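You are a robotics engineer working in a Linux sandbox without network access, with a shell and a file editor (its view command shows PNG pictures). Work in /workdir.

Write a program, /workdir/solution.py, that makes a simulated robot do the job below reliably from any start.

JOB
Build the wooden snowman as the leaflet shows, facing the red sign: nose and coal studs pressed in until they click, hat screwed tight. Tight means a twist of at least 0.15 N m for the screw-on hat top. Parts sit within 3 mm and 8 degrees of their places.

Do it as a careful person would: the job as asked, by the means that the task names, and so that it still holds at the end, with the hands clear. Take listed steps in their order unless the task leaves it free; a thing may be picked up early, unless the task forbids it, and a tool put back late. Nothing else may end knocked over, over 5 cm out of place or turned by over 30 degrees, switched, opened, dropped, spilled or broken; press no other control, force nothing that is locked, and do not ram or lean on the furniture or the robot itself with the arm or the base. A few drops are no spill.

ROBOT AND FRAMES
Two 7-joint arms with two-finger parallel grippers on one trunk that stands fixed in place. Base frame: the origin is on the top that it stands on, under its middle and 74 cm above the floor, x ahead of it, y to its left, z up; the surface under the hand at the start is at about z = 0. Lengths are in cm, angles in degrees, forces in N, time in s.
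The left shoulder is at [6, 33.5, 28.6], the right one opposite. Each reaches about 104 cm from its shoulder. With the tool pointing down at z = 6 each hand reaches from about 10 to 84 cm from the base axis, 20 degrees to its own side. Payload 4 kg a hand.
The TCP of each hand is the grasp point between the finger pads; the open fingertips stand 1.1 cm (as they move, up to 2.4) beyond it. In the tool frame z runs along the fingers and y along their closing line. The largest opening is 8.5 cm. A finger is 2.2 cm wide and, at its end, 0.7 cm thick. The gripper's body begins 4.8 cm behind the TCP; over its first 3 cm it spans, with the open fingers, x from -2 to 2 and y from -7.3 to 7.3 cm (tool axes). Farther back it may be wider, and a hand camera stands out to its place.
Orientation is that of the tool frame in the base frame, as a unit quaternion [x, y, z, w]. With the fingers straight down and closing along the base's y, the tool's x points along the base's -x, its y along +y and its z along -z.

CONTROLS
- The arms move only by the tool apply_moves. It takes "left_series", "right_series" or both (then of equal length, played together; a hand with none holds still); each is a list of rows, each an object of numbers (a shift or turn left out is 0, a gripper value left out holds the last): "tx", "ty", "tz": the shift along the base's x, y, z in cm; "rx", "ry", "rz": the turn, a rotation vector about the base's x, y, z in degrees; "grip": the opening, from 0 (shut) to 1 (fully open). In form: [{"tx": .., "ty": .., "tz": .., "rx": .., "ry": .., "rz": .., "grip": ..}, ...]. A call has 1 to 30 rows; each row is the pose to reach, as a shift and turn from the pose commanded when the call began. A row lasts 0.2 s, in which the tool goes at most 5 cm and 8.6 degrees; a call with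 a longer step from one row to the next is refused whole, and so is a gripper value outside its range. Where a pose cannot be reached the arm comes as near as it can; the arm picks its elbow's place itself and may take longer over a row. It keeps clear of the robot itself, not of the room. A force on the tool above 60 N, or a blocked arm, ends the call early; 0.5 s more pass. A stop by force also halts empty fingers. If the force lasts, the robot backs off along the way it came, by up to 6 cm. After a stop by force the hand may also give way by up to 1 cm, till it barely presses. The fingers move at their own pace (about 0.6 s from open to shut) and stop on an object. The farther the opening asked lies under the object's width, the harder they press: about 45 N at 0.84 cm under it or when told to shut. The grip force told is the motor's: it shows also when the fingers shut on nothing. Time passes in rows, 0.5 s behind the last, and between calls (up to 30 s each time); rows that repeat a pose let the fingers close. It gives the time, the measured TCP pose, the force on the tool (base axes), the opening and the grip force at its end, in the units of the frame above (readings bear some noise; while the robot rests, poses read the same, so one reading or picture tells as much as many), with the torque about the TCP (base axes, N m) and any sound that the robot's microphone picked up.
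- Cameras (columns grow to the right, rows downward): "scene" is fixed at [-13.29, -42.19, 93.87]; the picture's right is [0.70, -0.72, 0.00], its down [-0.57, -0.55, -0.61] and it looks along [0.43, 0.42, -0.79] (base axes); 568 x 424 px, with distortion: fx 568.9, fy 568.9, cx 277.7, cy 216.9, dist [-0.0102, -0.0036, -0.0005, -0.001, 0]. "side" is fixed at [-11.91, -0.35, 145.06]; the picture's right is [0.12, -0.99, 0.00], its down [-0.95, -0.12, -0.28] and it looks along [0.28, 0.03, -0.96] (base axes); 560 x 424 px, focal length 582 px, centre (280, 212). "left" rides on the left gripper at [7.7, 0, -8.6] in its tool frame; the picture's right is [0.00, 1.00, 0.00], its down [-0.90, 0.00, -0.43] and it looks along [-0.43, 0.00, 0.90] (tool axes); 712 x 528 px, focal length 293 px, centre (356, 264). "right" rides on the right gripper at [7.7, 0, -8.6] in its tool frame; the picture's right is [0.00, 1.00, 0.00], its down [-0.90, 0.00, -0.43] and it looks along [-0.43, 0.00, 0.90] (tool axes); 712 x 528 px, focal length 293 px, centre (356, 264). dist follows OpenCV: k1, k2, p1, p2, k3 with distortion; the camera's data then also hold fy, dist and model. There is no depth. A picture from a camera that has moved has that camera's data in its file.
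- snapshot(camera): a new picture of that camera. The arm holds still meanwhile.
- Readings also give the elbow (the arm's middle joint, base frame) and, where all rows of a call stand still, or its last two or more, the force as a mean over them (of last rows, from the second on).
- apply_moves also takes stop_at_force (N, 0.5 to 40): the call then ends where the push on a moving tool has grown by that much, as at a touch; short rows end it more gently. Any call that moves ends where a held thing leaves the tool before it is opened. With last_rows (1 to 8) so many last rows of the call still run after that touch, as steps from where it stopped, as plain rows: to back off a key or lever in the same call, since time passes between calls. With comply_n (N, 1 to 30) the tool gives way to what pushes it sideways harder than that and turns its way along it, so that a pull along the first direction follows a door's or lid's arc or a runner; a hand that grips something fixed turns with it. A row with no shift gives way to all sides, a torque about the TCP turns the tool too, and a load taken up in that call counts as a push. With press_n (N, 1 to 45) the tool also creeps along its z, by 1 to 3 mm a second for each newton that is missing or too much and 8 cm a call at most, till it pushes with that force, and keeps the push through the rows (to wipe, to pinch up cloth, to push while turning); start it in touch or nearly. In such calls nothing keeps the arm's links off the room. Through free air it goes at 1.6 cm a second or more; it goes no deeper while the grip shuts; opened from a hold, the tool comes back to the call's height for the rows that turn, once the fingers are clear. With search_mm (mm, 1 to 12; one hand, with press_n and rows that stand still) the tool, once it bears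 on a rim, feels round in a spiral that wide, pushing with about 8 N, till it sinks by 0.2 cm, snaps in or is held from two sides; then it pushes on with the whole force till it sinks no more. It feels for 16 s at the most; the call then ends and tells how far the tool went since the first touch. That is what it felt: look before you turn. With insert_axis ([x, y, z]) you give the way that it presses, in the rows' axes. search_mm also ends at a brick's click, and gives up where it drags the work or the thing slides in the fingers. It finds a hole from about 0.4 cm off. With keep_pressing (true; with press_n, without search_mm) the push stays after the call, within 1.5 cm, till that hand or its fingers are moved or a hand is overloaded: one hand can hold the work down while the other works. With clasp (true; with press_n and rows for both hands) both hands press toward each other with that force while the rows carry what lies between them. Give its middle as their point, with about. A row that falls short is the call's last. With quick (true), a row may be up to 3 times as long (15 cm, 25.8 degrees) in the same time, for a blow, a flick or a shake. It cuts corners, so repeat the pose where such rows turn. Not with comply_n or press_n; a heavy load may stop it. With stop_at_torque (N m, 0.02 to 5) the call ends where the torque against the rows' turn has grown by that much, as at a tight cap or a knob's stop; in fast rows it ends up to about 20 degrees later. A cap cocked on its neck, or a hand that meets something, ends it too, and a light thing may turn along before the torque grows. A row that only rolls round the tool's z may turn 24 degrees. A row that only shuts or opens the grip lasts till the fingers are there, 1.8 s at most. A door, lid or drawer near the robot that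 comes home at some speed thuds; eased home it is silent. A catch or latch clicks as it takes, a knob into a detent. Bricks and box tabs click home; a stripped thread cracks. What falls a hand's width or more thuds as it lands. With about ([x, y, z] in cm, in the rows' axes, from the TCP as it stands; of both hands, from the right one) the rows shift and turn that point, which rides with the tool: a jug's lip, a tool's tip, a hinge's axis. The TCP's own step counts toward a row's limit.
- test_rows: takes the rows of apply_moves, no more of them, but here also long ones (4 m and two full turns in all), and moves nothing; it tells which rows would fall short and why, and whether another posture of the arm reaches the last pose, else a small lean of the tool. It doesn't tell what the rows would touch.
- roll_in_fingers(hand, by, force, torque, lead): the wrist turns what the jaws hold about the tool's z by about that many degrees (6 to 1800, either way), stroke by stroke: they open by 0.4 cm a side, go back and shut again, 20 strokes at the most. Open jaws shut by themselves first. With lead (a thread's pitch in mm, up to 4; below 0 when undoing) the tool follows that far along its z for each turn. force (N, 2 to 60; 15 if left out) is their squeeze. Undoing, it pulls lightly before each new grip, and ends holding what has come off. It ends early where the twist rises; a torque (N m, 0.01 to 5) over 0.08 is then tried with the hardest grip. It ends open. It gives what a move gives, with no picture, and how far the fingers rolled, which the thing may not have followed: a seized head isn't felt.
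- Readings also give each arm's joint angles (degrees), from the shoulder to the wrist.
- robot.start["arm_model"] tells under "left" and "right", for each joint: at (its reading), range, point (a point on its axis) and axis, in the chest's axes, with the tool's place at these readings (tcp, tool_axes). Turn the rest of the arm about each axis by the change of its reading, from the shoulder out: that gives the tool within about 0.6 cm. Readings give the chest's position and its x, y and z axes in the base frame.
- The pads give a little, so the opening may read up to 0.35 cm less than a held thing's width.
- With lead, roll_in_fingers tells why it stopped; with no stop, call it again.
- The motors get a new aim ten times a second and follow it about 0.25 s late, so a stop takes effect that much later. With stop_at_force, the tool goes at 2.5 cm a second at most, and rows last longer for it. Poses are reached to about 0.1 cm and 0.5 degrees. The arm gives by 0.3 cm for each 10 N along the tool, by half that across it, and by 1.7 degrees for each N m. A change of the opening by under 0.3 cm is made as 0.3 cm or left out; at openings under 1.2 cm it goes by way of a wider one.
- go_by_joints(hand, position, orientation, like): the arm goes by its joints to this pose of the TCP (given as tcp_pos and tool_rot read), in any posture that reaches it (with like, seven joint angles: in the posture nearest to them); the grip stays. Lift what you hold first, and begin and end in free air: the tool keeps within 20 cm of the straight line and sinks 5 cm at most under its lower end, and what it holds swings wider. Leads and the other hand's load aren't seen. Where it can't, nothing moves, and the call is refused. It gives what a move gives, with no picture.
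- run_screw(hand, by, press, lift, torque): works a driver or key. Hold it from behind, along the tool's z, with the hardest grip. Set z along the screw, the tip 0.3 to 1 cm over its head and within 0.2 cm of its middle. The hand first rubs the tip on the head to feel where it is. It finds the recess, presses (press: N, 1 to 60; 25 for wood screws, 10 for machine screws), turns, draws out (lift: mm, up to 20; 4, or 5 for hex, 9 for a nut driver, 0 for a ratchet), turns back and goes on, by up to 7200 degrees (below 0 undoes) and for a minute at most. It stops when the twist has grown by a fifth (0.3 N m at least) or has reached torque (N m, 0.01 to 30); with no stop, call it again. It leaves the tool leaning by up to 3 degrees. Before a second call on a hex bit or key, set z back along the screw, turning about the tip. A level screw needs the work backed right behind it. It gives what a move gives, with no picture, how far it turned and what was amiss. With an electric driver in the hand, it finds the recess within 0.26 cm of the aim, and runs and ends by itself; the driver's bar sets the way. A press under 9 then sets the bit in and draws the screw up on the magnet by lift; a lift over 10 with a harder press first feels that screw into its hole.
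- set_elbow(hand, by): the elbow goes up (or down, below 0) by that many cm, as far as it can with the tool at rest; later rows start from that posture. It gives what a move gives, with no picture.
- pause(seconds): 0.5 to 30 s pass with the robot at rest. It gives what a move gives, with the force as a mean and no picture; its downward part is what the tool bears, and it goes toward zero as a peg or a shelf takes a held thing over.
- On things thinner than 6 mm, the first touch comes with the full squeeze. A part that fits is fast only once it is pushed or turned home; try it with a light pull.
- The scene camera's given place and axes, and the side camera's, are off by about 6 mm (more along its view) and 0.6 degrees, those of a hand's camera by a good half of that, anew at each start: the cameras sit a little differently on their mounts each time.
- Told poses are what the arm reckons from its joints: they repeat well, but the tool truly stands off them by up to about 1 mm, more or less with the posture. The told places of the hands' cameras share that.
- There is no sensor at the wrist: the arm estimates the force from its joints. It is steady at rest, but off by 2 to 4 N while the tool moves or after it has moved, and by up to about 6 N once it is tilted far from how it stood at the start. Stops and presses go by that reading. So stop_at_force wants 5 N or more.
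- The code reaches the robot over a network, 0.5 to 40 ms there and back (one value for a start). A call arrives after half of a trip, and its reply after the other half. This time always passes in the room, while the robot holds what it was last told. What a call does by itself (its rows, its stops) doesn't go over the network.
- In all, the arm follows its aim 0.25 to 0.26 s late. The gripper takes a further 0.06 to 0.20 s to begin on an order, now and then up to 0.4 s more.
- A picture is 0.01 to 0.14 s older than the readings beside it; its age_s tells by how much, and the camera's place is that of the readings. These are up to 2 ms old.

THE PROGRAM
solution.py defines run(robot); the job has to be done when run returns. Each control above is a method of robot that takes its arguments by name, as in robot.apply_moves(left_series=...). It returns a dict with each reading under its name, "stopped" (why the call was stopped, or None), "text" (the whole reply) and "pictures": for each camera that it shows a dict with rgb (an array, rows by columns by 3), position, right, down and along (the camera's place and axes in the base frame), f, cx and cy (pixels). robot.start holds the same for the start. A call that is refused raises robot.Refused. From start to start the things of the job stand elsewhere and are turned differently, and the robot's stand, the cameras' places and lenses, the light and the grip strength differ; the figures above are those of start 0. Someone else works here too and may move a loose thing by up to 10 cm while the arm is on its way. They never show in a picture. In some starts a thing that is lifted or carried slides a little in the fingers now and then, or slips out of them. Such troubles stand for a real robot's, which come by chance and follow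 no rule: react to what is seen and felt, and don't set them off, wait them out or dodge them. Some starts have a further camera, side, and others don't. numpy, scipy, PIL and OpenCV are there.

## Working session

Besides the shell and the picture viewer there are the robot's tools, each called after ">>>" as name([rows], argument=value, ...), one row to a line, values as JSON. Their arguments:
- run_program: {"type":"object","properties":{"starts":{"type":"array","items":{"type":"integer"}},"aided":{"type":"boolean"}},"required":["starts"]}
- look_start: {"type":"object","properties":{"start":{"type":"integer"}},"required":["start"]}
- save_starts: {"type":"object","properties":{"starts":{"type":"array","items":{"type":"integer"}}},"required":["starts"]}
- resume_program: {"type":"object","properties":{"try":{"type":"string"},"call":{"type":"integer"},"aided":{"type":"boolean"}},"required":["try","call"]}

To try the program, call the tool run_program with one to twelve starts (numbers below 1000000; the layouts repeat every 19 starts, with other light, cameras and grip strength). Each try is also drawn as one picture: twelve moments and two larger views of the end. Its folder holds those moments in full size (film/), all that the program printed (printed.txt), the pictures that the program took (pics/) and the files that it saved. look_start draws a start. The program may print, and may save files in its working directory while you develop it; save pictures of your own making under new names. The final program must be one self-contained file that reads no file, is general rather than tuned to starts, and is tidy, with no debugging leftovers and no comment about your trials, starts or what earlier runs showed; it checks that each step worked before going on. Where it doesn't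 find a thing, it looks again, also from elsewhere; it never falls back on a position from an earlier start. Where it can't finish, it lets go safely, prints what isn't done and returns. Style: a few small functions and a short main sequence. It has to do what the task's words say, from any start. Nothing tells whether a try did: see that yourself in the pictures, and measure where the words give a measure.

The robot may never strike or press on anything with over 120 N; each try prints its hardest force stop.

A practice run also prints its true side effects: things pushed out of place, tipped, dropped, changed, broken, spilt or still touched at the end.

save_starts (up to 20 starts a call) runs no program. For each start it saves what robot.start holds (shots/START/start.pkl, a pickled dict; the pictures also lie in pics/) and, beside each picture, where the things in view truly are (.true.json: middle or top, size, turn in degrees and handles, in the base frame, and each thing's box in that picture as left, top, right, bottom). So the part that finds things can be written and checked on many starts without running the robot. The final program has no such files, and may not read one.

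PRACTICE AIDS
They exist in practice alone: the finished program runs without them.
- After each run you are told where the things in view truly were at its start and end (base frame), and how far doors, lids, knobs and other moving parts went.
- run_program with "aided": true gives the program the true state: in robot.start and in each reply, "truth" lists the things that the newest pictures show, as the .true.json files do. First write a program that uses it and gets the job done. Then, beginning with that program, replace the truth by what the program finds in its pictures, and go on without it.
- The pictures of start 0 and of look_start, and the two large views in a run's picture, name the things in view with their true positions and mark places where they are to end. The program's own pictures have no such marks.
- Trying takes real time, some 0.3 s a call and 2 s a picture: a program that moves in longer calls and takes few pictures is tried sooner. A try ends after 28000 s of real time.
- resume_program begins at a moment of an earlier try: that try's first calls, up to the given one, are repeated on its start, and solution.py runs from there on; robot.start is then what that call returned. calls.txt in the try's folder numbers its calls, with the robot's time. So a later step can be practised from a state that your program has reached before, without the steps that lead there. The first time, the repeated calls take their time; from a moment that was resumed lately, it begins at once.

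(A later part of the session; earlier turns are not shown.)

```bash
cd /workdir && ls -la . src dev runs && wc -l src/* dev/*.py && cat src/a_geom.py src/b_robot.py src/c_kit.py
```

```text
.:
total 52
drwxr-xr-x  8 agent agent  4096 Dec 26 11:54 .
drwxr-xr-x 22 root  root   4096 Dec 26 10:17 ..
drwxr-xr-x  2 agent agent  4096 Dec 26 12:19 dev
drwxr-xr-x  2 agent agent  4096 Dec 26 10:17 pics
drwxr-xr-x 24 agent agent  4096 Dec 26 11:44 runs
drwxr-xr-x 21 agent agent  4096 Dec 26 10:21 shots
-rw-r--r--  1 agent agent 18084 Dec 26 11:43 solution.py
drwxr-xr-x  2 agent agent  4096 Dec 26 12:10 src
drwxr-xr-x  3 agent agent  4096 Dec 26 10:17 start0

dev:
total 19792
drwxr-xr-x 2 agent agent    4096 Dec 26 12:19 .
drwxr-xr-x 8 agent agent    4096 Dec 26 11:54 ..
-rw-r--r-- 1 agent agent    3244 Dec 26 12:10 aided_eyes.py
-rw-r--r-- 1 agent agent    4243 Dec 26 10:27 base.py
-rw-r--r-- 1 agent agent   13664 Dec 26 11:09 core0.py
-rw-r--r-- 1 agent agent    4279 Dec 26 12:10 dry.py
-rw-r--r-- 1 agent agent     175 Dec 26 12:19 dryall.sh
-rw-r--r-- 1 agent agent    2382 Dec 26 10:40 exp1.py
-rw-r--r-- 1 agent agent    2206 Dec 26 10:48 exp2.py
-rw-r--r-- 1 agent agent    2105 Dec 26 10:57 exp3.py
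-rw-r--r-- 1 agent agent    1154 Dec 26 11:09 exp4.py
-rw-r--r-- 1 agent agent     722 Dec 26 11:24 exp5.py
-rw-r--r-- 1 agent agent    2660 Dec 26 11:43 exp6.py
-rw-r--r-- 1 agent agent    1760 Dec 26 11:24 expc.py
-rw-r--r-- 1 agent agent  105851 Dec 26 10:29 lay.png
-rw-r--r-- 1 agent agent    1667 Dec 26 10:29 lay.py
-rw-r--r-- 1 agent agent 2030918 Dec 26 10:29 leaf1.png
-rw-r--r-- 1 agent agent 2246276 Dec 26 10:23 leaf2.png
-rw-r--r-- 1 agent agent    3901 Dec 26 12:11 log.py
-rw-r--r-- 1 agent agent 2443502 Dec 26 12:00 m.png
-rw-r--r-- 1 agent agent     495 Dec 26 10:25 mont.py
-rw-r--r-- 1 agent agent   26573 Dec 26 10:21 ov.txt
-rw-r--r-- 1 agent agent     595 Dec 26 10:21 overview.py
-rw-r--r-- 1 agent agent 3457842 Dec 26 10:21 sceneA.png
-rw-r--r-- 1 agent agent 3409071 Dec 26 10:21 sceneB.png
-rw-r--r-- 1 agent agent 3193865 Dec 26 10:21 sideA.png
-rw-r--r-- 1 agent agent 3229571 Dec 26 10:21 sideB.png
-rw-r--r-- 1 agent agent    1745 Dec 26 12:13 sitemap.py
-rw-r--r-- 1 agent agent     988 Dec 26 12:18 t.py
-rw-r--r-- 1 agent agent    1464 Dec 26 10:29 vis.py

runs:
total 96
drwxr-xr-x 24 agent agent 4096 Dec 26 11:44 .
drwxr-xr-x  8 agent agent 4096 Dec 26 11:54 ..
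drwxr-xr-x  4 agent agent 4096 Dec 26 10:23 002_start0
drwxr-xr-x  4 agent agent 4096 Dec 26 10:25 003_start0
drwxr-xr-x  4 agent agent 4096 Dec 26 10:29 004_start0
drwxr-xr-x  4 agent agent 4096 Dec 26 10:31 005_start0
drwxr-xr-x  4 agent agent 4096 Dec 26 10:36 006_start6
drwxr-xr-x  4 agent agent 4096 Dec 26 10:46 007_start2
drwxr-xr-x  4 agent agent 4096 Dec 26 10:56 008_start21
drwxr-xr-x  4 agent agent 4096 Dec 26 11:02 009_start100
drwxr-xr-x  4 agent agent 4096 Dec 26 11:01 009_start101
drwxr-xr-x  4 agent agent 4096 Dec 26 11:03 009_start102
drwxr-xr-x  4 agent agent 4096 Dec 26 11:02 009_start103
drwxr-xr-x  4 agent agent 4096 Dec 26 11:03 009_start104
drwxr-xr-x  4 agent agent 4096 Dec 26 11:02 009_start105
drwxr-xr-x  4 agent agent 4096 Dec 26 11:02 009_start106
drwxr-xr-x  4 agent agent 4096 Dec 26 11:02 009_start107
drwxr-xr-x  4 agent agent 4096 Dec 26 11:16 010_start18
drwxr-xr-x  4 agent agent 4096 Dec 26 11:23 011_start18
drwxr-xr-x  4 agent agent 4096 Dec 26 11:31 012_start18
drwxr-xr-x  4 agent agent 4096 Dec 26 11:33 013_start18
drwxr-xr-x  4 agent agent 4096 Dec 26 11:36 014_start18
drwxr-xr-x  4 agent agent 4096 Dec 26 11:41 015_start18
drwxr-xr-x  4 agent agent 4096 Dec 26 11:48 016_start18

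src:
total 64
drwxr-xr-x 2 agent agent  4096 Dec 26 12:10 .
drwxr-xr-x 8 agent agent  4096 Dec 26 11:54 ..
-rw-r--r-- 1 agent agent  2067 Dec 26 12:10 a_geom.py
-rw-r--r-- 1 agent agent  7682 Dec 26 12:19 b_robot.py
-rw-r--r-- 1 agent agent  5474 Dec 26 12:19 c_kit.py
-rw-r--r-- 1 agent agent  3200 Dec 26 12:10 d_arm.py
-rw-r--r-- 1 agent agent  1924 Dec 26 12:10 e_cell.py
-rw-r--r-- 1 agent agent  9373 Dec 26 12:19 g_plan.py
-rw-r--r-- 1 agent agent 13180 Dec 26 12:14 h_job.py
   75 src/a_geom.py
  146 src/b_robot.py
  109 src/c_kit.py
   68 src/d_arm.py
   51 src/e_cell.py
  199 src/g_plan.py
  314 src/h_job.py
   36 dev/aided_eyes.py
   80 dev/base.py
  203 dev/core0.py
   59 dev/dry.py
   41 dev/exp1.py
   34 dev/exp2.py
   30 dev/exp3.py
   18 dev/exp4.py
   13 dev/exp5.py
   43 dev/exp6.py
   32 dev/expc.py
   27 dev/lay.py
   64 dev/log.py
    9 dev/mont.py
    6 dev/overview.py
   26 dev/sitemap.py
   19 dev/t.py
   24 dev/vis.py
 1726 total
"""Builds the wooden snowman of the leaflet, one part at a time, by the two hand cameras.

Lengths are in cm and angles in degrees; a pose is a 4 x 4 matrix in the base frame.
Every part has its own z along its axis, and the stand and the balls face along their x.
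"""
from collections import namedtuple

import cv2
import numpy as np
from numpy.linalg import inv, norm
from scipy.spatial import ConvexHull
from scipy.spatial.transform import Rotation


class Trouble(Exception):
    """A step did not go as it should."""


# ---------------------------------------------------------------- poses

X, Y, Z = np.eye(3)
SAME = np.eye(4)


def unit(v):
    return np.asarray(v, float) / (norm(v, axis=-1, keepdims=True) + 1e-12)


def pose_of(place, axes):
    pose = np.zeros(np.broadcast_shapes(np.shape(place)[:-1], np.shape(axes)[:-2]) + (4, 4))
    pose[..., :3, :3], pose[..., :3, 3], pose[..., 3, 3] = axes, place, 1
    return pose


def shift(*v):
    return pose_of(v[0] if len(v) == 1 else v, np.eye(3))


def turn(axis, degrees):
    vector = np.multiply.outer(np.asarray(degrees, float), axis)
    axes = Rotation.from_rotvec(vector.reshape(-1, 3), degrees=True).as_matrix()
    return pose_of(np.zeros(3), axes.reshape(vector.shape + (3,)))


def apply(pose, points):
    return np.asarray(points) @ pose[:3, :3].T + pose[:3, 3]


def rotation_vector(pose):
    return Rotation.from_matrix(pose[..., :3, :3]).as_rotvec(degrees=True)


def heading(v):
    return np.degrees(np.arctan2(v[1], v[0]))


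def angle(a, b):
    return np.degrees(np.arccos(np.clip(unit(a) @ unit(b), -1, 1)))


def lean(yaw, tilt):
    """The tool pointing down, then tilted; a positive tilt lowers its camera."""
    return turn(Z, yaw) @ turn(Y, 180 - np.asarray(tilt))


def chain(a, b, radius, gap=None):
    """Spheres (x, y, z, radius) along a line."""
    count = int(norm(np.subtract(b, a)) / (gap or radius)) + 2
    return np.c_[np.linspace(a, b, count), np.full(count, radius)]


def placed(pose, spheres):
    return np.c_[apply(pose, spheres[:, :3]), spheres[:, 3]]


# ---------------------------------------------------------------- the robot's build

SIDE = dict(left=1, right=-1)
UPPER_ARM, FOREARM, HAND = 42.1, 31.4, 31.0
JOINT_LIMITS = np.array([125, 100, 175, 145, 175, 117, 175])
JOINT_EFFORT = np.array([1.5, 1.5, 1, 1, 1.2, 1.5, 0.5])
OPEN, PAD = 8.5, 1.1
CAMERA, SIGHT = np.array([7.7, 0, -8.6]), unit([-0.2, 0, 1])
TRUNK = np.vstack(
    [[[0, 0, 1.5, 5.6], [0, 0, 6, 4.8]], chain([-0.5, 0, 10], [-18, 0, 83], 2.3)]
    + [chain([-11, y, 9.4], [6.3, y, 9.4], 1.2) for y in (-1.6, 0, 1.6)]
    + [chain([6, y, 0], [6, y, 28.6], 5.1, 3) for y in (-33, 33)])
HAND_BODY = np.array([[0, 0, -1, 3.7], [0, 3.5, -6, 4], [0, -3.5, -6, 4], [6, 0, -12, 5]], float)


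def shoulder(hand):
    return np.array([6, 33 * SIDE[hand], 28.6])


def fingertip(width):
    """How far the fingertips stand beyond the TCP at this opening."""
    return np.sqrt(5.715 ** 2 - (width / 2 - 0.49) ** 2) - 3.25


def hand_boxes(width):
    """Rounded boxes (middle, half size, radius) in the tool frame, the four of the fingertips first."""
    tip, half = fingertip(width), width / 2
    out = max(6.2, half + 3.1)
    link = (half + 3.1 + out) / 4
    finger = [(0, half + .38, tip - 1.9, PAD, .38, 1.9, 0), (0, half + 1.05, tip - 2.2, 1, .35, 1.6, 0),
              (0, half + 1.7, tip - 4.35, 1.7, 1.4, .95, 0),
              (0, link + half / 2 + .15, tip - 5.9, 2, link - half / 2 - .15, .9, 0)]
    body = [(0, 0, -7.2, 2, out, 2.4, 0), (0, 0, -18, 0, 0, 7, 3.9), (8.1, 0, -9.6, .6, .4, .6, 1.1),
            (5.4, 0, -11, 1.5, 0, .4, .5), (5.8, 0, -14.6, 1.2, 3.5, .5, 1.2),
            (-4.2, 0, -9.85, 1.1, 1.6, 1.85, 0), (0, 0, -HAND, 0, 0, 0, 6)]
    return np.array([(x, side * y, *rest) for x, y, *rest in finger for side in (1, -1)] + body, float)


def hand_gaps(tools, width, spheres):
    """For each tool pose and box: the room to the spheres, and the height over the table."""
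    boxes, axes, place = hand_boxes(width), tools[:, :3, :3], tools[:, :3, 3]
    height = axes[:, 2] @ boxes[:, :3].T + place[:, 2:] - abs(axes[:, 2]) @ boxes[:, 3:6].T - boxes[:, 6]
    local = (spheres[:, :3] - place[:, None]) @ axes
    near = (abs(local - [2, 0, -17]) - spheres[:, 3:] < [11.5, 10.5, 23]).all(-1)
    tool, sphere = np.nonzero(near)
    outside = np.maximum(abs(local[near][:, None] - boxes[:, :3]) - boxes[:, 3:6], 0)
    room = np.full(height.shape, 3.0)
    np.minimum.at(room, tool, norm(outside, axis=-1) - spheres[sphere, 3:] - boxes[:, 6])
    return room, height


def link_gap(a, b, spheres):
    """The room between each line from a to b and the spheres."""
    line, offset = (b - a)[..., None, :], spheres[:, :3] - a[..., None, :]
    along = np.clip((offset * line).sum(-1) / (line * line).sum(-1), 0, 1)
    return (norm(offset - along[..., None] * line, axis=-1) - spheres[:, 3]).min(-1)


def arm_gap(hand, tools, elbow, wrist, spheres):
    """The room that the upper arm and the forearm have, also from the hand."""
    top = np.broadcast_to(shoulder(hand), elbow.shape)
    spheres = spheres[(spheres[:, 2] + spheres[:, 3] > 9) & (norm(spheres[:, :2] - shoulder(hand)[:2], axis=1) > 1)]
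    spheres = spheres[np.unique(spheres[:, :3] // 2, axis=0, return_index=True)[1]]
    gaps = [link_gap(top, elbow, spheres) - 6.5, link_gap(elbow, wrist, spheres) - 6, elbow[..., 2] - 12]
    for x, z, radius in ((0, -3, 6), (5, -12, 6)):
        offset = tools[..., :3, :] @ [x, 0, z, 1] - top
        along = np.clip((offset * (elbow - top)).sum(-1, keepdims=True) / UPPER_ARM ** 2, 0, 1)
        gaps.append(norm(offset - along * (elbow - top), axis=-1) - radius - 5)
    return np.min(gaps, axis=0)


def euler_zyz(axes, flip):
    sign = np.where(flip, -1.0, 1.0)
    return np.degrees(np.stack([np.arctan2(sign * axes[..., 1, 2], sign * axes[..., 0, 2]),
                                sign * np.arccos(np.clip(axes[..., 2, 2], -1, 1)),
                                np.arctan2(sign * axes[..., 2, 1], -sign * axes[..., 2, 0])], -1))


def joint_signs(hand):
    return np.array([-1, 0, 1, 0, 1, 0, 1]) * SIDE[hand] + [0, 1, 0, 1, 0, 1, 0]


def posture(hand, tools, swivel, flip):
    """Joint angles, elbow and wrist for tool poses, the elbow swung that far from its highest place."""
    axes = tools[..., :3, :3]
    wrist = tools[..., :3, 3] - HAND * axes[..., 2]
    reach = norm(wrist - shoulder(hand), axis=-1, keepdims=True)
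    out = (wrist - shoulder(hand)) / reach
    cosine = np.clip((UPPER_ARM ** 2 + reach ** 2 - FOREARM ** 2) / (2 * UPPER_ARM * reach), -1, .9999)
    up, swivel = unit(Z - out[..., 2:] * out), np.radians(swivel)
    upper = cosine * out + np.sqrt(1 - cosine ** 2) * (np.cos(swivel) * up + np.sin(swivel) * np.cross(out, up))
    elbow = shoulder(hand) + UPPER_ARM * upper
    fore = unit(wrist - elbow)
    hinge = unit(np.cross(upper, fore))
    first = np.stack([np.cross(hinge, upper), hinge, upper], -1)
    second = np.stack([np.cross(hinge, fore), hinge, fore], -2)
    bend = np.degrees(np.arccos(np.clip((upper * fore).sum(-1, keepdims=True), -1, 1)))
    joints = [euler_zyz(first, first[..., 2, 0] > 0), bend, euler_zyz(second @ axes * [-1, -1, 1], flip)]
    return np.concatenate(joints, -1) * joint_signs(hand), elbow, wrist


def forward(hand, joints):
    """Tool pose, elbow and wrist at these joint angles."""
    q = np.moveaxis(joints * joint_signs(hand), -1, 0)
    elbow = shift(shoulder(hand)) @ turn(Z, q[0]) @ turn(Y, q[1]) @ turn(Z, q[2]) @ shift(0, 0, UPPER_ARM)
    wrist = elbow @ turn(Y, q[3]) @ shift(0, 0, FOREARM)
    tool = wrist @ turn(Z, q[4]) @ turn(Y, q[5]) @ turn(Z, q[6] + 180) @ shift(0, 0, HAND)
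    return tool, elbow[..., :3, 3], wrist[..., :3, 3]


def joint_margin(joints):
    """About how many degrees a posture is from a joint's end or a stretched elbow."""
    return np.minimum(((JOINT_LIMITS - abs(joints)) * [2, 1, 9, 2.5, 1, 1.5, 1]).min(-1), joints[..., 3] - 22)


def best_postures(hand, paths, spheres, near):
    """For each path of tool poses: its best posture's merit (below 0: none) and first joint angles."""
    merit, start = np.full(len(paths), -1.0), np.zeros((len(paths), 7))
    for swivel in (0, -15, 15, -30, 30, -45, 45, -60, 60):
        room = None
        for flip in (False, True):
            joints, elbow, wrist = posture(hand, paths, swivel, flip)
            margin = np.minimum(joint_margin(joints), 2 * (abs(joints[..., 5]) - 8)).min(1)
            margin = np.minimum(margin, 90 - abs(np.diff(joints[..., 4:], axis=1)).max((1, 2)))
            effort = 0.1 * abs(swivel) + 0.02 * abs(joints[:, 0] - near) @ JOINT_EFFORT
            if not ((margin > 5) & (1 - effort / 50 > merit)).any():
                continue
            room = arm_gap(hand, paths, elbow, wrist, spheres).min(1) if room is None else room
            margin = np.minimum(margin, 6 * room)
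            value = np.where(margin > 5, np.maximum(np.minimum(margin, 25) / 25 - effort / 50, 0.01), -1)
            better = value > merit
            merit[better], start[better] = value[better], joints[better, 0]
    return merit, start


def nearest_posture(hand, tool, near):
    """The joint angles for a tool pose that are most like the given ones; None if it is out of reach."""
    swivels = np.arange(-100, 101, 5.0)[:, None]
    tools = np.broadcast_to(tool, (len(swivels), 4, 4))
    joints = np.vstack([posture(hand, tools, swivels, flip)[0] for flip in (False, True)])
    twin = joints * [1, -1, 1, 1, 1, 1, 1] - np.sign(joints) * [180, 0, 180, 0, 0, 0, 0]
    joints = np.vstack([joints, twin])
    joints = joints[joint_margin(joints) > -5]
    return joints[np.argmin((joints - near) ** 2 @ JOINT_EFFORT)] if len(joints) else None


# ---------------------------------------------------------------- the kit

DISC, ROD, PLATE = 7.0, 18.6, 1.8
PITCH, TIGHT = 1.4, 0.22
BALLS = dict(big=(2.85, 5.4), middle=(2.45, 4.5), head=(2.05, 3.7))


def ball_profile(radius, height):
    z = radius * np.sin(np.linspace(-1, 1, 17) * np.arcsin(height / 2 / radius))
    return np.c_[z + height / 2, np.sqrt(radius ** 2 - z ** 2)].ravel()


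def socket(ball, yaw=0, up=0):
    """A place on a ball's skin, its z pointing out."""
    radius, height = BALLS[ball]
    return shift(0, 0, height / 2) @ turn(Z, yaw) @ turn(Y, 90 - up) @ shift(0, 0, radius)


# The convex pieces of each part: a colour, then height and radius in turn.
PROFILES = dict(
    stand=[('wood', 0, DISC, 1.6, DISC, PLATE, 6.8), ('steel', PLATE, .4, ROD, .4)],
    scarf=[('red', 0, 1.45, .2, 1.7, .7, 1.7, .9, 1.45)],
    brim=[('black', 0, 2.05, .4, 2.05), ('red', .4, 1.2, 1.1, 1.2)],
    hat=[('black', 0, 1.4, 2.4, 1.4)],
    stud=[('wood', 0, .3, 1, .3), ('black', 1, .7, 1.8, .7, 2, .5)],
    nose=[('wood', 0, .3, 1.1, .3), ('orange', 1.1, .62, 1.9, .62, 3.6, .1)],
    tree=[('brown', 0, .3, 2, .3), ('fir', 2, 1.55, 3.4, .8), ('fir', 3.4, 1.15, 4.9, .5), ('fir', 4.9, .8, 7.1, .02)],
    twig=[('brown', 0, .3, 3.9, .3), ('white', 3.9, .58, 4.4, .58), ('fir', 4.4, .55, 4.7, .7, 5.6, .7, 6.1, .2)],
    broom=[('wood', 0, .3, 5.3, .3), ('straw', 5.3, .35, 7, .72, 8.8, .87)],
    **{name: [('white', *ball_profile(*size))] for name, size in BALLS.items()})

# Where a part can be gripped, and at what tilts of the tool from its axis, the better ones first.
Hold = namedtuple('Hold', 'height width depth tilts ledge', defaults=[0])
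STEEP = (0, -20, 20, -35, 35, -50, 50, -65, 65)
FLAT = (-80, 80, -100, 100, -120, 120, -140, 140)
HOLDS = dict(
    stand=[Hold(16.5, .8, 1, STEEP[:5])],
    big=[Hold(2.7, 5.7, 1.3, (42, -57, 50, -65, 35, 60, 0) + FLAT)],
    middle=[Hold(2.25, 4.9, 1.3, (42, -57, 50, -65, 35, -48, 60, 0) + FLAT)],
    head=[Hold(1.85, 4.1, 1.2, STEEP + FLAT)],
    scarf=[Hold(.45, 3.75, .35, STEEP + FLAT + (180,))],
    brim=[Hold(.85, 2.55, .35, STEEP, ledge=.37), Hold(.2, 4.5, .5, STEEP + FLAT)],
    hat=[Hold(1.6, 2.8, 1, (0,)), Hold(1.2, 2.8, .8, STEEP[1:] + FLAT)],
    stud=[Hold(2.3, 1.4, .6, (-90, 90)), Hold(1.5, 1.4, .5, (-60, 60, -35, 35, -120, 120, -140, 140))],
    nose=[Hold(2.35, 1.25, .5, (-104, 104)), Hold(1.5, 1.25, .5, (-80, 80, -130, 130, -60, 60))],
    tree=[Hold(2.1, 3.1, .5, STEEP + FLAT[:4])],
    twig=[Hold(5.2, 1.4, .7, STEEP + FLAT[:4])],
    broom=[Hold(7.8, 1.65, .9, STEEP + FLAT[:4])])

# How far from upright the parts rest on the table, the better way first.
RESTS = dict(stand=(0,), big=(0, 90), middle=(0, 90), head=(0, 90), scarf=(0,), brim=(0, 50), hat=(0, 90),
             stud=(90,), nose=(104,), tree=(0, 108), twig=(85,), broom=(86,))

# The leaflet's steps in their order: what each part goes on, where, and how far it slides to get there.
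Seat = namedtuple('Seat', 'base pose depth')
SEATS = {name: Seat('stand', shift(0, 0, z), ROD - z)
         for name, z in dict(big=PLATE, middle=7.2, scarf=11.7, head=12.6, brim=16.3, hat=17.4).items()}
SEATS.update(
    stud1=Seat('big', socket('big') @ shift(0, 0, -.95), .95),
    stud2=Seat('middle', socket('middle') @ shift(0, 0, -.95), .95),
    nose=Seat('head', socket('head') @ shift(0, 0, -1.05), 1.05),
    broom=Seat('stand', shift(1.5, 5, .4), 1.4),
    tree=Seat('stand', shift(-.6, -5, .4), 1.4),
    twig1=Seat('middle', socket('middle', 90, 35) @ shift(0, 0, -1.4), 1.4),
    twig2=Seat('middle', socket('middle', -90, 35) @ shift(0, 0, -1.4), 1.4))
PUSH_FITS = ('stud1', 'stud2', 'nose')
FASTENED = ('hat', *PUSH_FITS)


def kind(name):
    return name.rstrip('12')


def ring(radius, z, count):
    around = np.linspace(0, 2 * np.pi, count, endpoint=False)
    return np.c_[radius * np.cos(around), radius * np.sin(around), np.full(count, z)]


def filling(profile):
    """Spheres that about fill a turned piece."""
    heights, radii = np.reshape(profile, (-1, 2)).T
    size = min(radii.max(), np.ptp(heights) / 2, .9)
    spheres = []
    for z in np.linspace(heights[0] + size, heights[-1] - size, int(np.ptp(heights) / size - .5)):
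        radius = np.interp(z, heights, radii)
        spheres.append([0, 0, z, min(radius, 1.1 * size)])
        for r in np.arange(radius - size, .1, -1.4 * size):
            spheres += [[*point, 1.1 * size] for point in ring(r, z, int(5 * r / size) + 4)]
    return np.array(spheres)


def slab(pose, length, width, radius):
    reach = length / 2 - radius, width / 2 - radius
    rows = np.linspace(-reach[1], reach[1], int(width / radius / 1.5) + 1)
    return placed(pose, np.vstack([chain([-reach[0], y, 0], [reach[0], y, 0], 1.1 * radius, 1.5 * radius) for y in rows]))


LEAFLET = turn(X, 63) @ shift(0, 14.85, 0)
BODIES = {name: np.vstack([filling(piece[1:]) for piece in pieces]) for name, pieces in PROFILES.items()}
BODIES.update({name: np.array([[0, 0, height / 2, radius]]) for name, (radius, height) in BALLS.items()})
BODIES.update(board=slab(shift(0, 0, .9), 21.2, 10.6, .9),
              leaflet=np.vstack([slab(LEAFLET @ shift(0, 0, -1.2), 43.5, 31, 1.5), chain([-16, 13, 5], [16, 13, 5], 6)]))


def lowest(name, pose):
    """The height of a part's lowest point."""
    heights, radii = np.concatenate([piece[1:] for piece in PROFILES[kind(name)]]).reshape(-1, 2).T
    return pose[2, 3] + (heights * pose[2, 2] - radii * norm(pose[:2, 2])).min()
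```

```bash
cd /workdir && cat src/d_arm.py src/e_cell.py src/g_plan.py
```

```text
# ---------------------------------------------------------------- one arm

class Arm:
    """Moves one arm from the pose that it reads, and raises Trouble where a move goes wrong."""

    def __init__(self, robot, hand):
        self.robot, self.hand = robot, hand
        self.held_width = self.way_out = None
        self.read(robot.start)

    def read(self, reply):
        def get(reading):
            return np.array(reply[f'{self.hand}_{reading}'])
        self.reply = reply
        self.pose = pose_of(get('tcp_pos'), Rotation.from_quat(get('tool_rot')).as_matrix())
        self.joints, self.width = get('joint angles'), float(get('gripper_width'))
        if self.held_width is not None and self.width < 0.6 * self.held_width:
            self.held_width = None
            raise Trouble('the part slipped out of the fingers')

    def rows(self, rows, **options):
        self.read(self.robot.apply_moves(**{f'{self.hand}_series': rows}, **options))

    def move(self, pose, speed=15, touch=None):
        """Goes straight to a pose, in cm a second. With touch (N) it tells whether it got there untouched."""
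        change = np.r_[pose[:3, 3] - self.pose[:3, 3], rotation_vector(pose @ inv(self.pose))]
        count = min(int(max(norm(change[:3]) / (0.2 * speed), norm(change[3:]) / 6)) + 1, 29)
        keys = 'tx', 'ty', 'tz', 'rx', 'ry', 'rz'
        rows = [dict(zip(keys, (change * min(i / count, 1)).tolist())) for i in range(1, count + 2)]
        self.rows(rows, **({'stop_at_force': touch} if touch else {}))
        if touch and self.reply['stopped']:
            return False
        self.check(pose)
        return True

    def step(self, way, **options):
        return self.move(shift(way) @ self.pose, **options)

    def hop(self, pose, joints):
        """Goes to a pose by the joints, to keep the posture that was planned."""
        quaternion = Rotation.from_matrix(pose[:3, :3]).as_quat()
        try:
            self.read(self.robot.go_by_joints(hand=self.hand, position=pose[:3, 3].tolist(),
                                              orientation=quaternion.tolist(), like=joints.tolist()))
            self.check(pose)
        except self.robot.Refused:
            self.move(pose)

    def check(self, pose):
        if self.reply['stopped']:
            raise Trouble(f'the {self.hand} arm was stopped: {self.reply["stopped"]}')
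        if norm(self.pose[:3, 3] - pose[:3, 3]) > 1.2 or norm(rotation_vector(pose @ inv(self.pose))) > 5:
            raise Trouble(f'the {self.hand} arm fell short')

    def fingers(self, width):
        self.held_width = None
        if abs(min(width, OPEN) - self.width) > 0.25:
            self.rows([{'grip': min(width / OPEN, 1)}] * 2)

    def press(self, way, force, **options):
        self.rows([{}] * 3, press_n=force, insert_axis=unit(way).tolist(), **options)

    def roll(self, degrees, torque):
        """Screws what lies between the fingers in, and tells whether the twist rose to that torque."""
        self.held_width = None
        self.read(self.robot.roll_in_fingers(hand=self.hand, by=degrees, force=15, torque=torque, lead=PITCH))
        return 'torque asked' in (self.reply['stopped'] or '')

# ---------------------------------------------------------------- what is where

class Thing:
    """Something on the table (base None), in a hand or on another part."""

    def __init__(self, name, base, local):
        self.name, self.base, self.local = name, base, local

    @property
    def pose(self):
        return self.local if self.base is None else self.base.pose @ self.local

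    def body(self):
        return placed(self.pose, BODIES[kind(self.name)])

    def rides_on(self, other):
        return self.base is other or isinstance(self.base, Thing) and self.base.rides_on(other)


class Cell:
    """The arms, the things that have been found, and the parts that are fastened."""

    def __init__(self, robot):
        self.robot = robot
        self.arms = [Arm(robot, hand) for hand in SIDE]
        self.things = {}
        self.clutter = np.zeros((0, 4))
        self.fastened = set()
        self.chance = np.random.default_rng(0)

    def other(self, arm):
        return self.arms[arm is self.arms[0]]

    def load(self, arm):
        return next((thing for thing in self.things.values() if thing.base is arm), None)

    def is_busy(self, arm):
        return arm.way_out is not None or self.load(arm) is not None

    def seat(self, name):
        return self.things[SEATS[name].base].pose @ SEATS[name].pose

    def obstacles(self, arm, skip=(), other_parked=False):
        other = self.other(arm)
        tool, elbow, wrist = forward(other.hand, parking(other)[1] if other_parked else other.joints)
        limbs = [chain(shoulder(other.hand), elbow, 6.5, 4), chain(elbow, wrist, 6, 4),
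                 chain(wrist, apply(tool, [0, 0, -12]), 6, 4), placed(tool, HAND_BODY)]
        things = [thing.body() for name, thing in self.things.items() if name not in skip and not thing.rides_on(arm)]
        return np.vstack([TRUNK, self.clutter] + limbs + things)

# ---------------------------------------------------------------- planning moves

Way = namedtuple('Way', 'value arm index path joints')
ROLLS = turn(Z, np.arange(0, 360, 7.5))
HOVER, LIFT = 8.0, 3.5
SPARE, LOOSE = 1.4, 0.8


def parking(arm):
    pose = shift(10, 62 * SIDE[arm.hand], 38) @ lean(-90 * SIDE[arm.hand], 0)
    return pose, posture(arm.hand, pose, 0, False)[0]


def is_parked(arm):
    return norm(arm.pose[:3, 3] - parking(arm)[0][:3, 3]) < 2


def approach(tools, way):
    """Straight paths that end at these tool poses and begin that far away."""
    shares = np.linspace(1, 0, min(int(norm(way, axis=-1).max() / 1.2), 8) + 2)
    return shift(shares[:, None] * np.reshape(way, (-1, 1, 3))) @ tools[:, None]


def rate(cell, arm, paths, widths, skip=()):
    """For each path of tool poses: how roomy and easy it is (up to 1; below 0: impossible), and its first posture."""
    spheres = cell.obstacles(arm, skip, other_parked=not cell.is_busy(cell.other(arm)))
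    near = spheres[norm(spheres[:, :2] - paths[0, -1, :2, 3], axis=1) < 45]
    merit, joints = np.ones(len(paths)), np.zeros((len(paths), 7))
    for tools in paths.swapaxes(0, 1)[::-1]:
        for width in widths:
            able = merit > 0
            room, height = hand_gaps(tools[able], width, near)
            tips, rest = room[:, :4].min(1), np.minimum(room, height)[:, 4:].min(1)
            clear = (tips > 0.08) & (rest > 0.25) & (height.min(1) > 0.08)
            value = 0.4 * np.minimum(tips / 0.8, 1) + 0.6 * np.minimum(rest / 1.8, 1)
            merit[able] = np.minimum(merit[able], np.where(clear, value, -1))
    able = merit > 0
    if able.any():
        few = np.unique(np.linspace(0, paths.shape[1] - 1, 4).round().astype(int))
        ease, joints[able] = best_postures(arm.hand, paths[able][:, few], spheres, arm.joints)
        merit[able] = np.where(ease > 0, (merit[able] + ease) / 2, -1)
    return merit, joints


def pick_best(cell, arm, paths, merit, joints, costs):
    value = merit - costs - 0.1 * is_parked(arm) + cell.chance.normal(0, 0.015, len(merit))
    index = np.argmax(np.where(merit > 0, value, -np.inf))
    return [Way(value[index], arm, index, paths[index], joints[index])] if merit[index] > 0 else []


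def best_of(ways):
    return max(ways, key=lambda way: way.value, default=None)


def best_way(cell, paths, widths, skip=(), costs=0, arms=None):
    """The best arm and path among these; None if none is possible."""
    return best_of([way for arm in arms or cell.arms
                    for way in pick_best(cell, arm, paths, *rate(cell, arm, paths, widths, skip), costs)])


def grips(name, pose, hold, tilt):
    """Tool poses in a part's frame, all round its axis; the first comes from above, its fingertips off the ground."""
    yaw = heading(-pose[2, :2] * np.sign(tilt + 0.1))
    tool = pose @ shift(0, 0, hold.height) @ lean(yaw, tilt)
    spare, side, down = tool[2, 3] - lowest(name, pose) - hold.ledge - 0.13, abs(tool[2, 0]), -tool[2, 2]
    if down < 0.3:
        return None
    edge = PAD if side < 0.05 else np.clip((spare - hold.depth * down) / side, min(spare / (side + down), PAD), PAD)
    depth = min(hold.depth, (spare - edge * side) / down)
    if min(edge, depth) < 0.18:
        return None
    return ROLLS @ inv(pose) @ tool @ shift(np.sign(tool[2, 0]) * (PAD - edge), 0, depth - fingertip(hold.width))


def plan_transfer(cell, name, goal, way, any_roll, holds):
    """How to take a part so that it can be brought to a goal from that way off: the way to it, the grip, the hold."""
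    pose, best = cell.things[name].pose, None
    cost = 0
    for hold, tilt in [(hold, tilt) for hold in holds for tilt in hold.tilts]:
        around = grips(name, pose, hold, tilt)
        if around is None or best and best[0].value > 0.9 - cost:
            continue
        level = abs((pose @ around)[:, 2, 1]) < 0.15
        tools, widths = pose @ around[level], (hold.width, min(hold.width + SPARE, OPEN))
        paths = np.concatenate([approach(tools, -HOVER * tools[:, :3, 2]), approach(tools, LIFT * Z)[:, ::-1]], 1)
        for arm in cell.arms if level.any() else ():
            merit, joints = rate(cell, arm, paths, widths, [name])
            if merit.max() > 0:
                ends = rate(cell, arm, approach(goal @ around, way), (hold.width, hold.width + LOOSE), [name])[0]
                merit = np.minimum(merit, ends.max() if any_roll else ends[level])
            for found in pick_best(cell, arm, paths, merit, joints, cost):
                if best is None or found.value > best[0].value:
                    best = found, around[level][found.index], hold
        cost += 0.08 * (best is not None)
    return best


def clearance(cell, arm, postures):
    """The room that the arm, the hand and its load have in each posture."""
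    tools, elbow, wrist = forward(arm.hand, postures)
    spheres, load = cell.obstacles(arm), cell.load(arm)
    room = np.minimum(*hand_gaps(tools, arm.width, spheres)).min(1)
    room = np.minimum(room, arm_gap(arm.hand, tools, elbow, wrist, spheres) + 1)
    if load:
        body = placed(load.local, BODIES[kind(load.name)])
        centres = body[:, :3] @ tools[:, :3, :3].swapaxes(1, 2) + tools[:, None, :3, 3]
        room = np.minimum(room, (centres[..., 2] - body[:, 3]).min(1))
        for i, part in enumerate(centres):
            near = spheres[norm(spheres[:, :3] - part[0], axis=1) - spheres[:, 3] < 20]
            gaps = norm(part[:, None] - near[:, :3], axis=-1) - near[:, 3] - body[:, 3:]
            room[i] = gaps.min(initial=room[i])
    return room, tools[:, :3, 3]


def between(corners, degrees):
    legs = [np.linspace(a, b, int((abs(b - a) * JOINT_EFFORT).max() / degrees) + 2)[1:]
            for a, b in zip(corners, corners[1:]) if abs(b - a).max() > 0.5]
    return np.vstack([corners[:1]] + legs)


def raised(hand, pose, joints, height, back):
    """The posture with the tool drawn back and up to a height, as far as the arm gets."""
    for share in (1, 0.7, 0.4):
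        above = shift(0, 0, share * max(height - pose[2, 3], 0)) @ pose @ shift(0, 0, -share * back)
        found = joints if np.allclose(above, pose) else nearest_posture(hand, above, joints)
        if found is not None and joint_margin(found) > 0:
            return found
    return joints


def route(cell, arm, pose, joints):
    """Postures that lead to a pose clear of everything, by the lowest way that is found."""
    start = nearest_posture(arm.hand, arm.pose, arm.joints)
    start = arm.joints if start is None else start
    for attempt in range(200):
        height = 5 * (attempt % 8) + 3
        back = cell.chance.uniform(0, 10, 2) * (attempt > 30)
        corners = [start, raised(arm.hand, arm.pose, start, height, back[0]),
                   raised(arm.hand, pose, joints, height, back[1]), joints]
        if attempt >= 16:
            corners.insert(2, (corners[1] + corners[2]) / 2 + cell.chance.normal(0, min(attempt / 2, 35), 7))
        postures = between(corners, 2.5)
        room, places = clearance(cell, arm, postures)
        gone = np.r_[0, np.cumsum(norm(np.diff(places, axis=0), axis=1))]
        needed = np.minimum(room[0] + 0.1 * gone, room[-1] + 0.1 * (gone[-1] - gone)) - 0.15
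        if (room > np.minimum(needed, 2 if attempt < 8 else 1)).all() and joint_margin(postures[1:]).min(initial=0) > -6:
            return corners
    raise Trouble(f'there is no free way for the {arm.hand} arm')


def drive(cell, arm, pose, joints):
    """Goes there in hops, short ones with a load."""
    for posture_now in between(route(cell, arm, pose, joints), 20 if cell.load(arm) else 55)[1:]:
        arm.hop(forward(arm.hand, posture_now)[0], posture_now)
    if norm(arm.pose[:3, 3] - pose[:3, 3]) > 0.5:
        arm.move(pose)


def park(cell, arm):
    if not is_parked(arm):
        drive(cell, arm, *parking(arm))


def reach(cell, way, width, purpose):
    """Brings an arm to the start of a way, the other one parked, and notes how it gets out again."""
    if way is None:
        raise Trouble(f'there is no way {purpose}')
    arm, empty = way.arm, cell.load(way.arm) is None
    if not cell.is_busy(cell.other(arm)):
        park(cell, cell.other(arm))
    if empty:
        arm.fingers(min(width, arm.width))
    drive(cell, arm, way.path[0], way.joints)
    if empty:
        arm.fingers(width)
    arm.way_out = way.path[0], width
    return arm


def back_out(cell, arm):
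    """Opens a hand that carries nothing, and withdraws the way that it came."""
    if arm.way_out is not None:
        (pose, width), arm.way_out = arm.way_out, None
        if cell.load(arm) is None:
            arm.fingers(width)
        arm.move(pose, speed=8)


def view(cell, point, direction, distance, arms=None):
    """Takes a picture of a point from about that direction."""
    tools = np.concatenate([ROLLS[::2] @ lean(0, tilt) for tilt in range(-75, 60, 15)])
    tools = shift(point) @ tools @ shift(-CAMERA - distance * SIGHT)
    off = np.degrees(np.arccos(np.clip(-tools[:, :3, :3] @ SIGHT @ unit(direction), -1, 1)))
    arms = arms or [arm for arm in cell.arms if not cell.is_busy(arm)]
    way = best_way(cell, approach(tools[off < 50], Z / 2), [4, OPEN], costs=(off[off < 50] / 45) ** 2, arms=arms)
    arm = reach(cell, way, way and way.arm.width, 'to look there')
    arm.way_out = None
    cell.eyes.look(arm)
```

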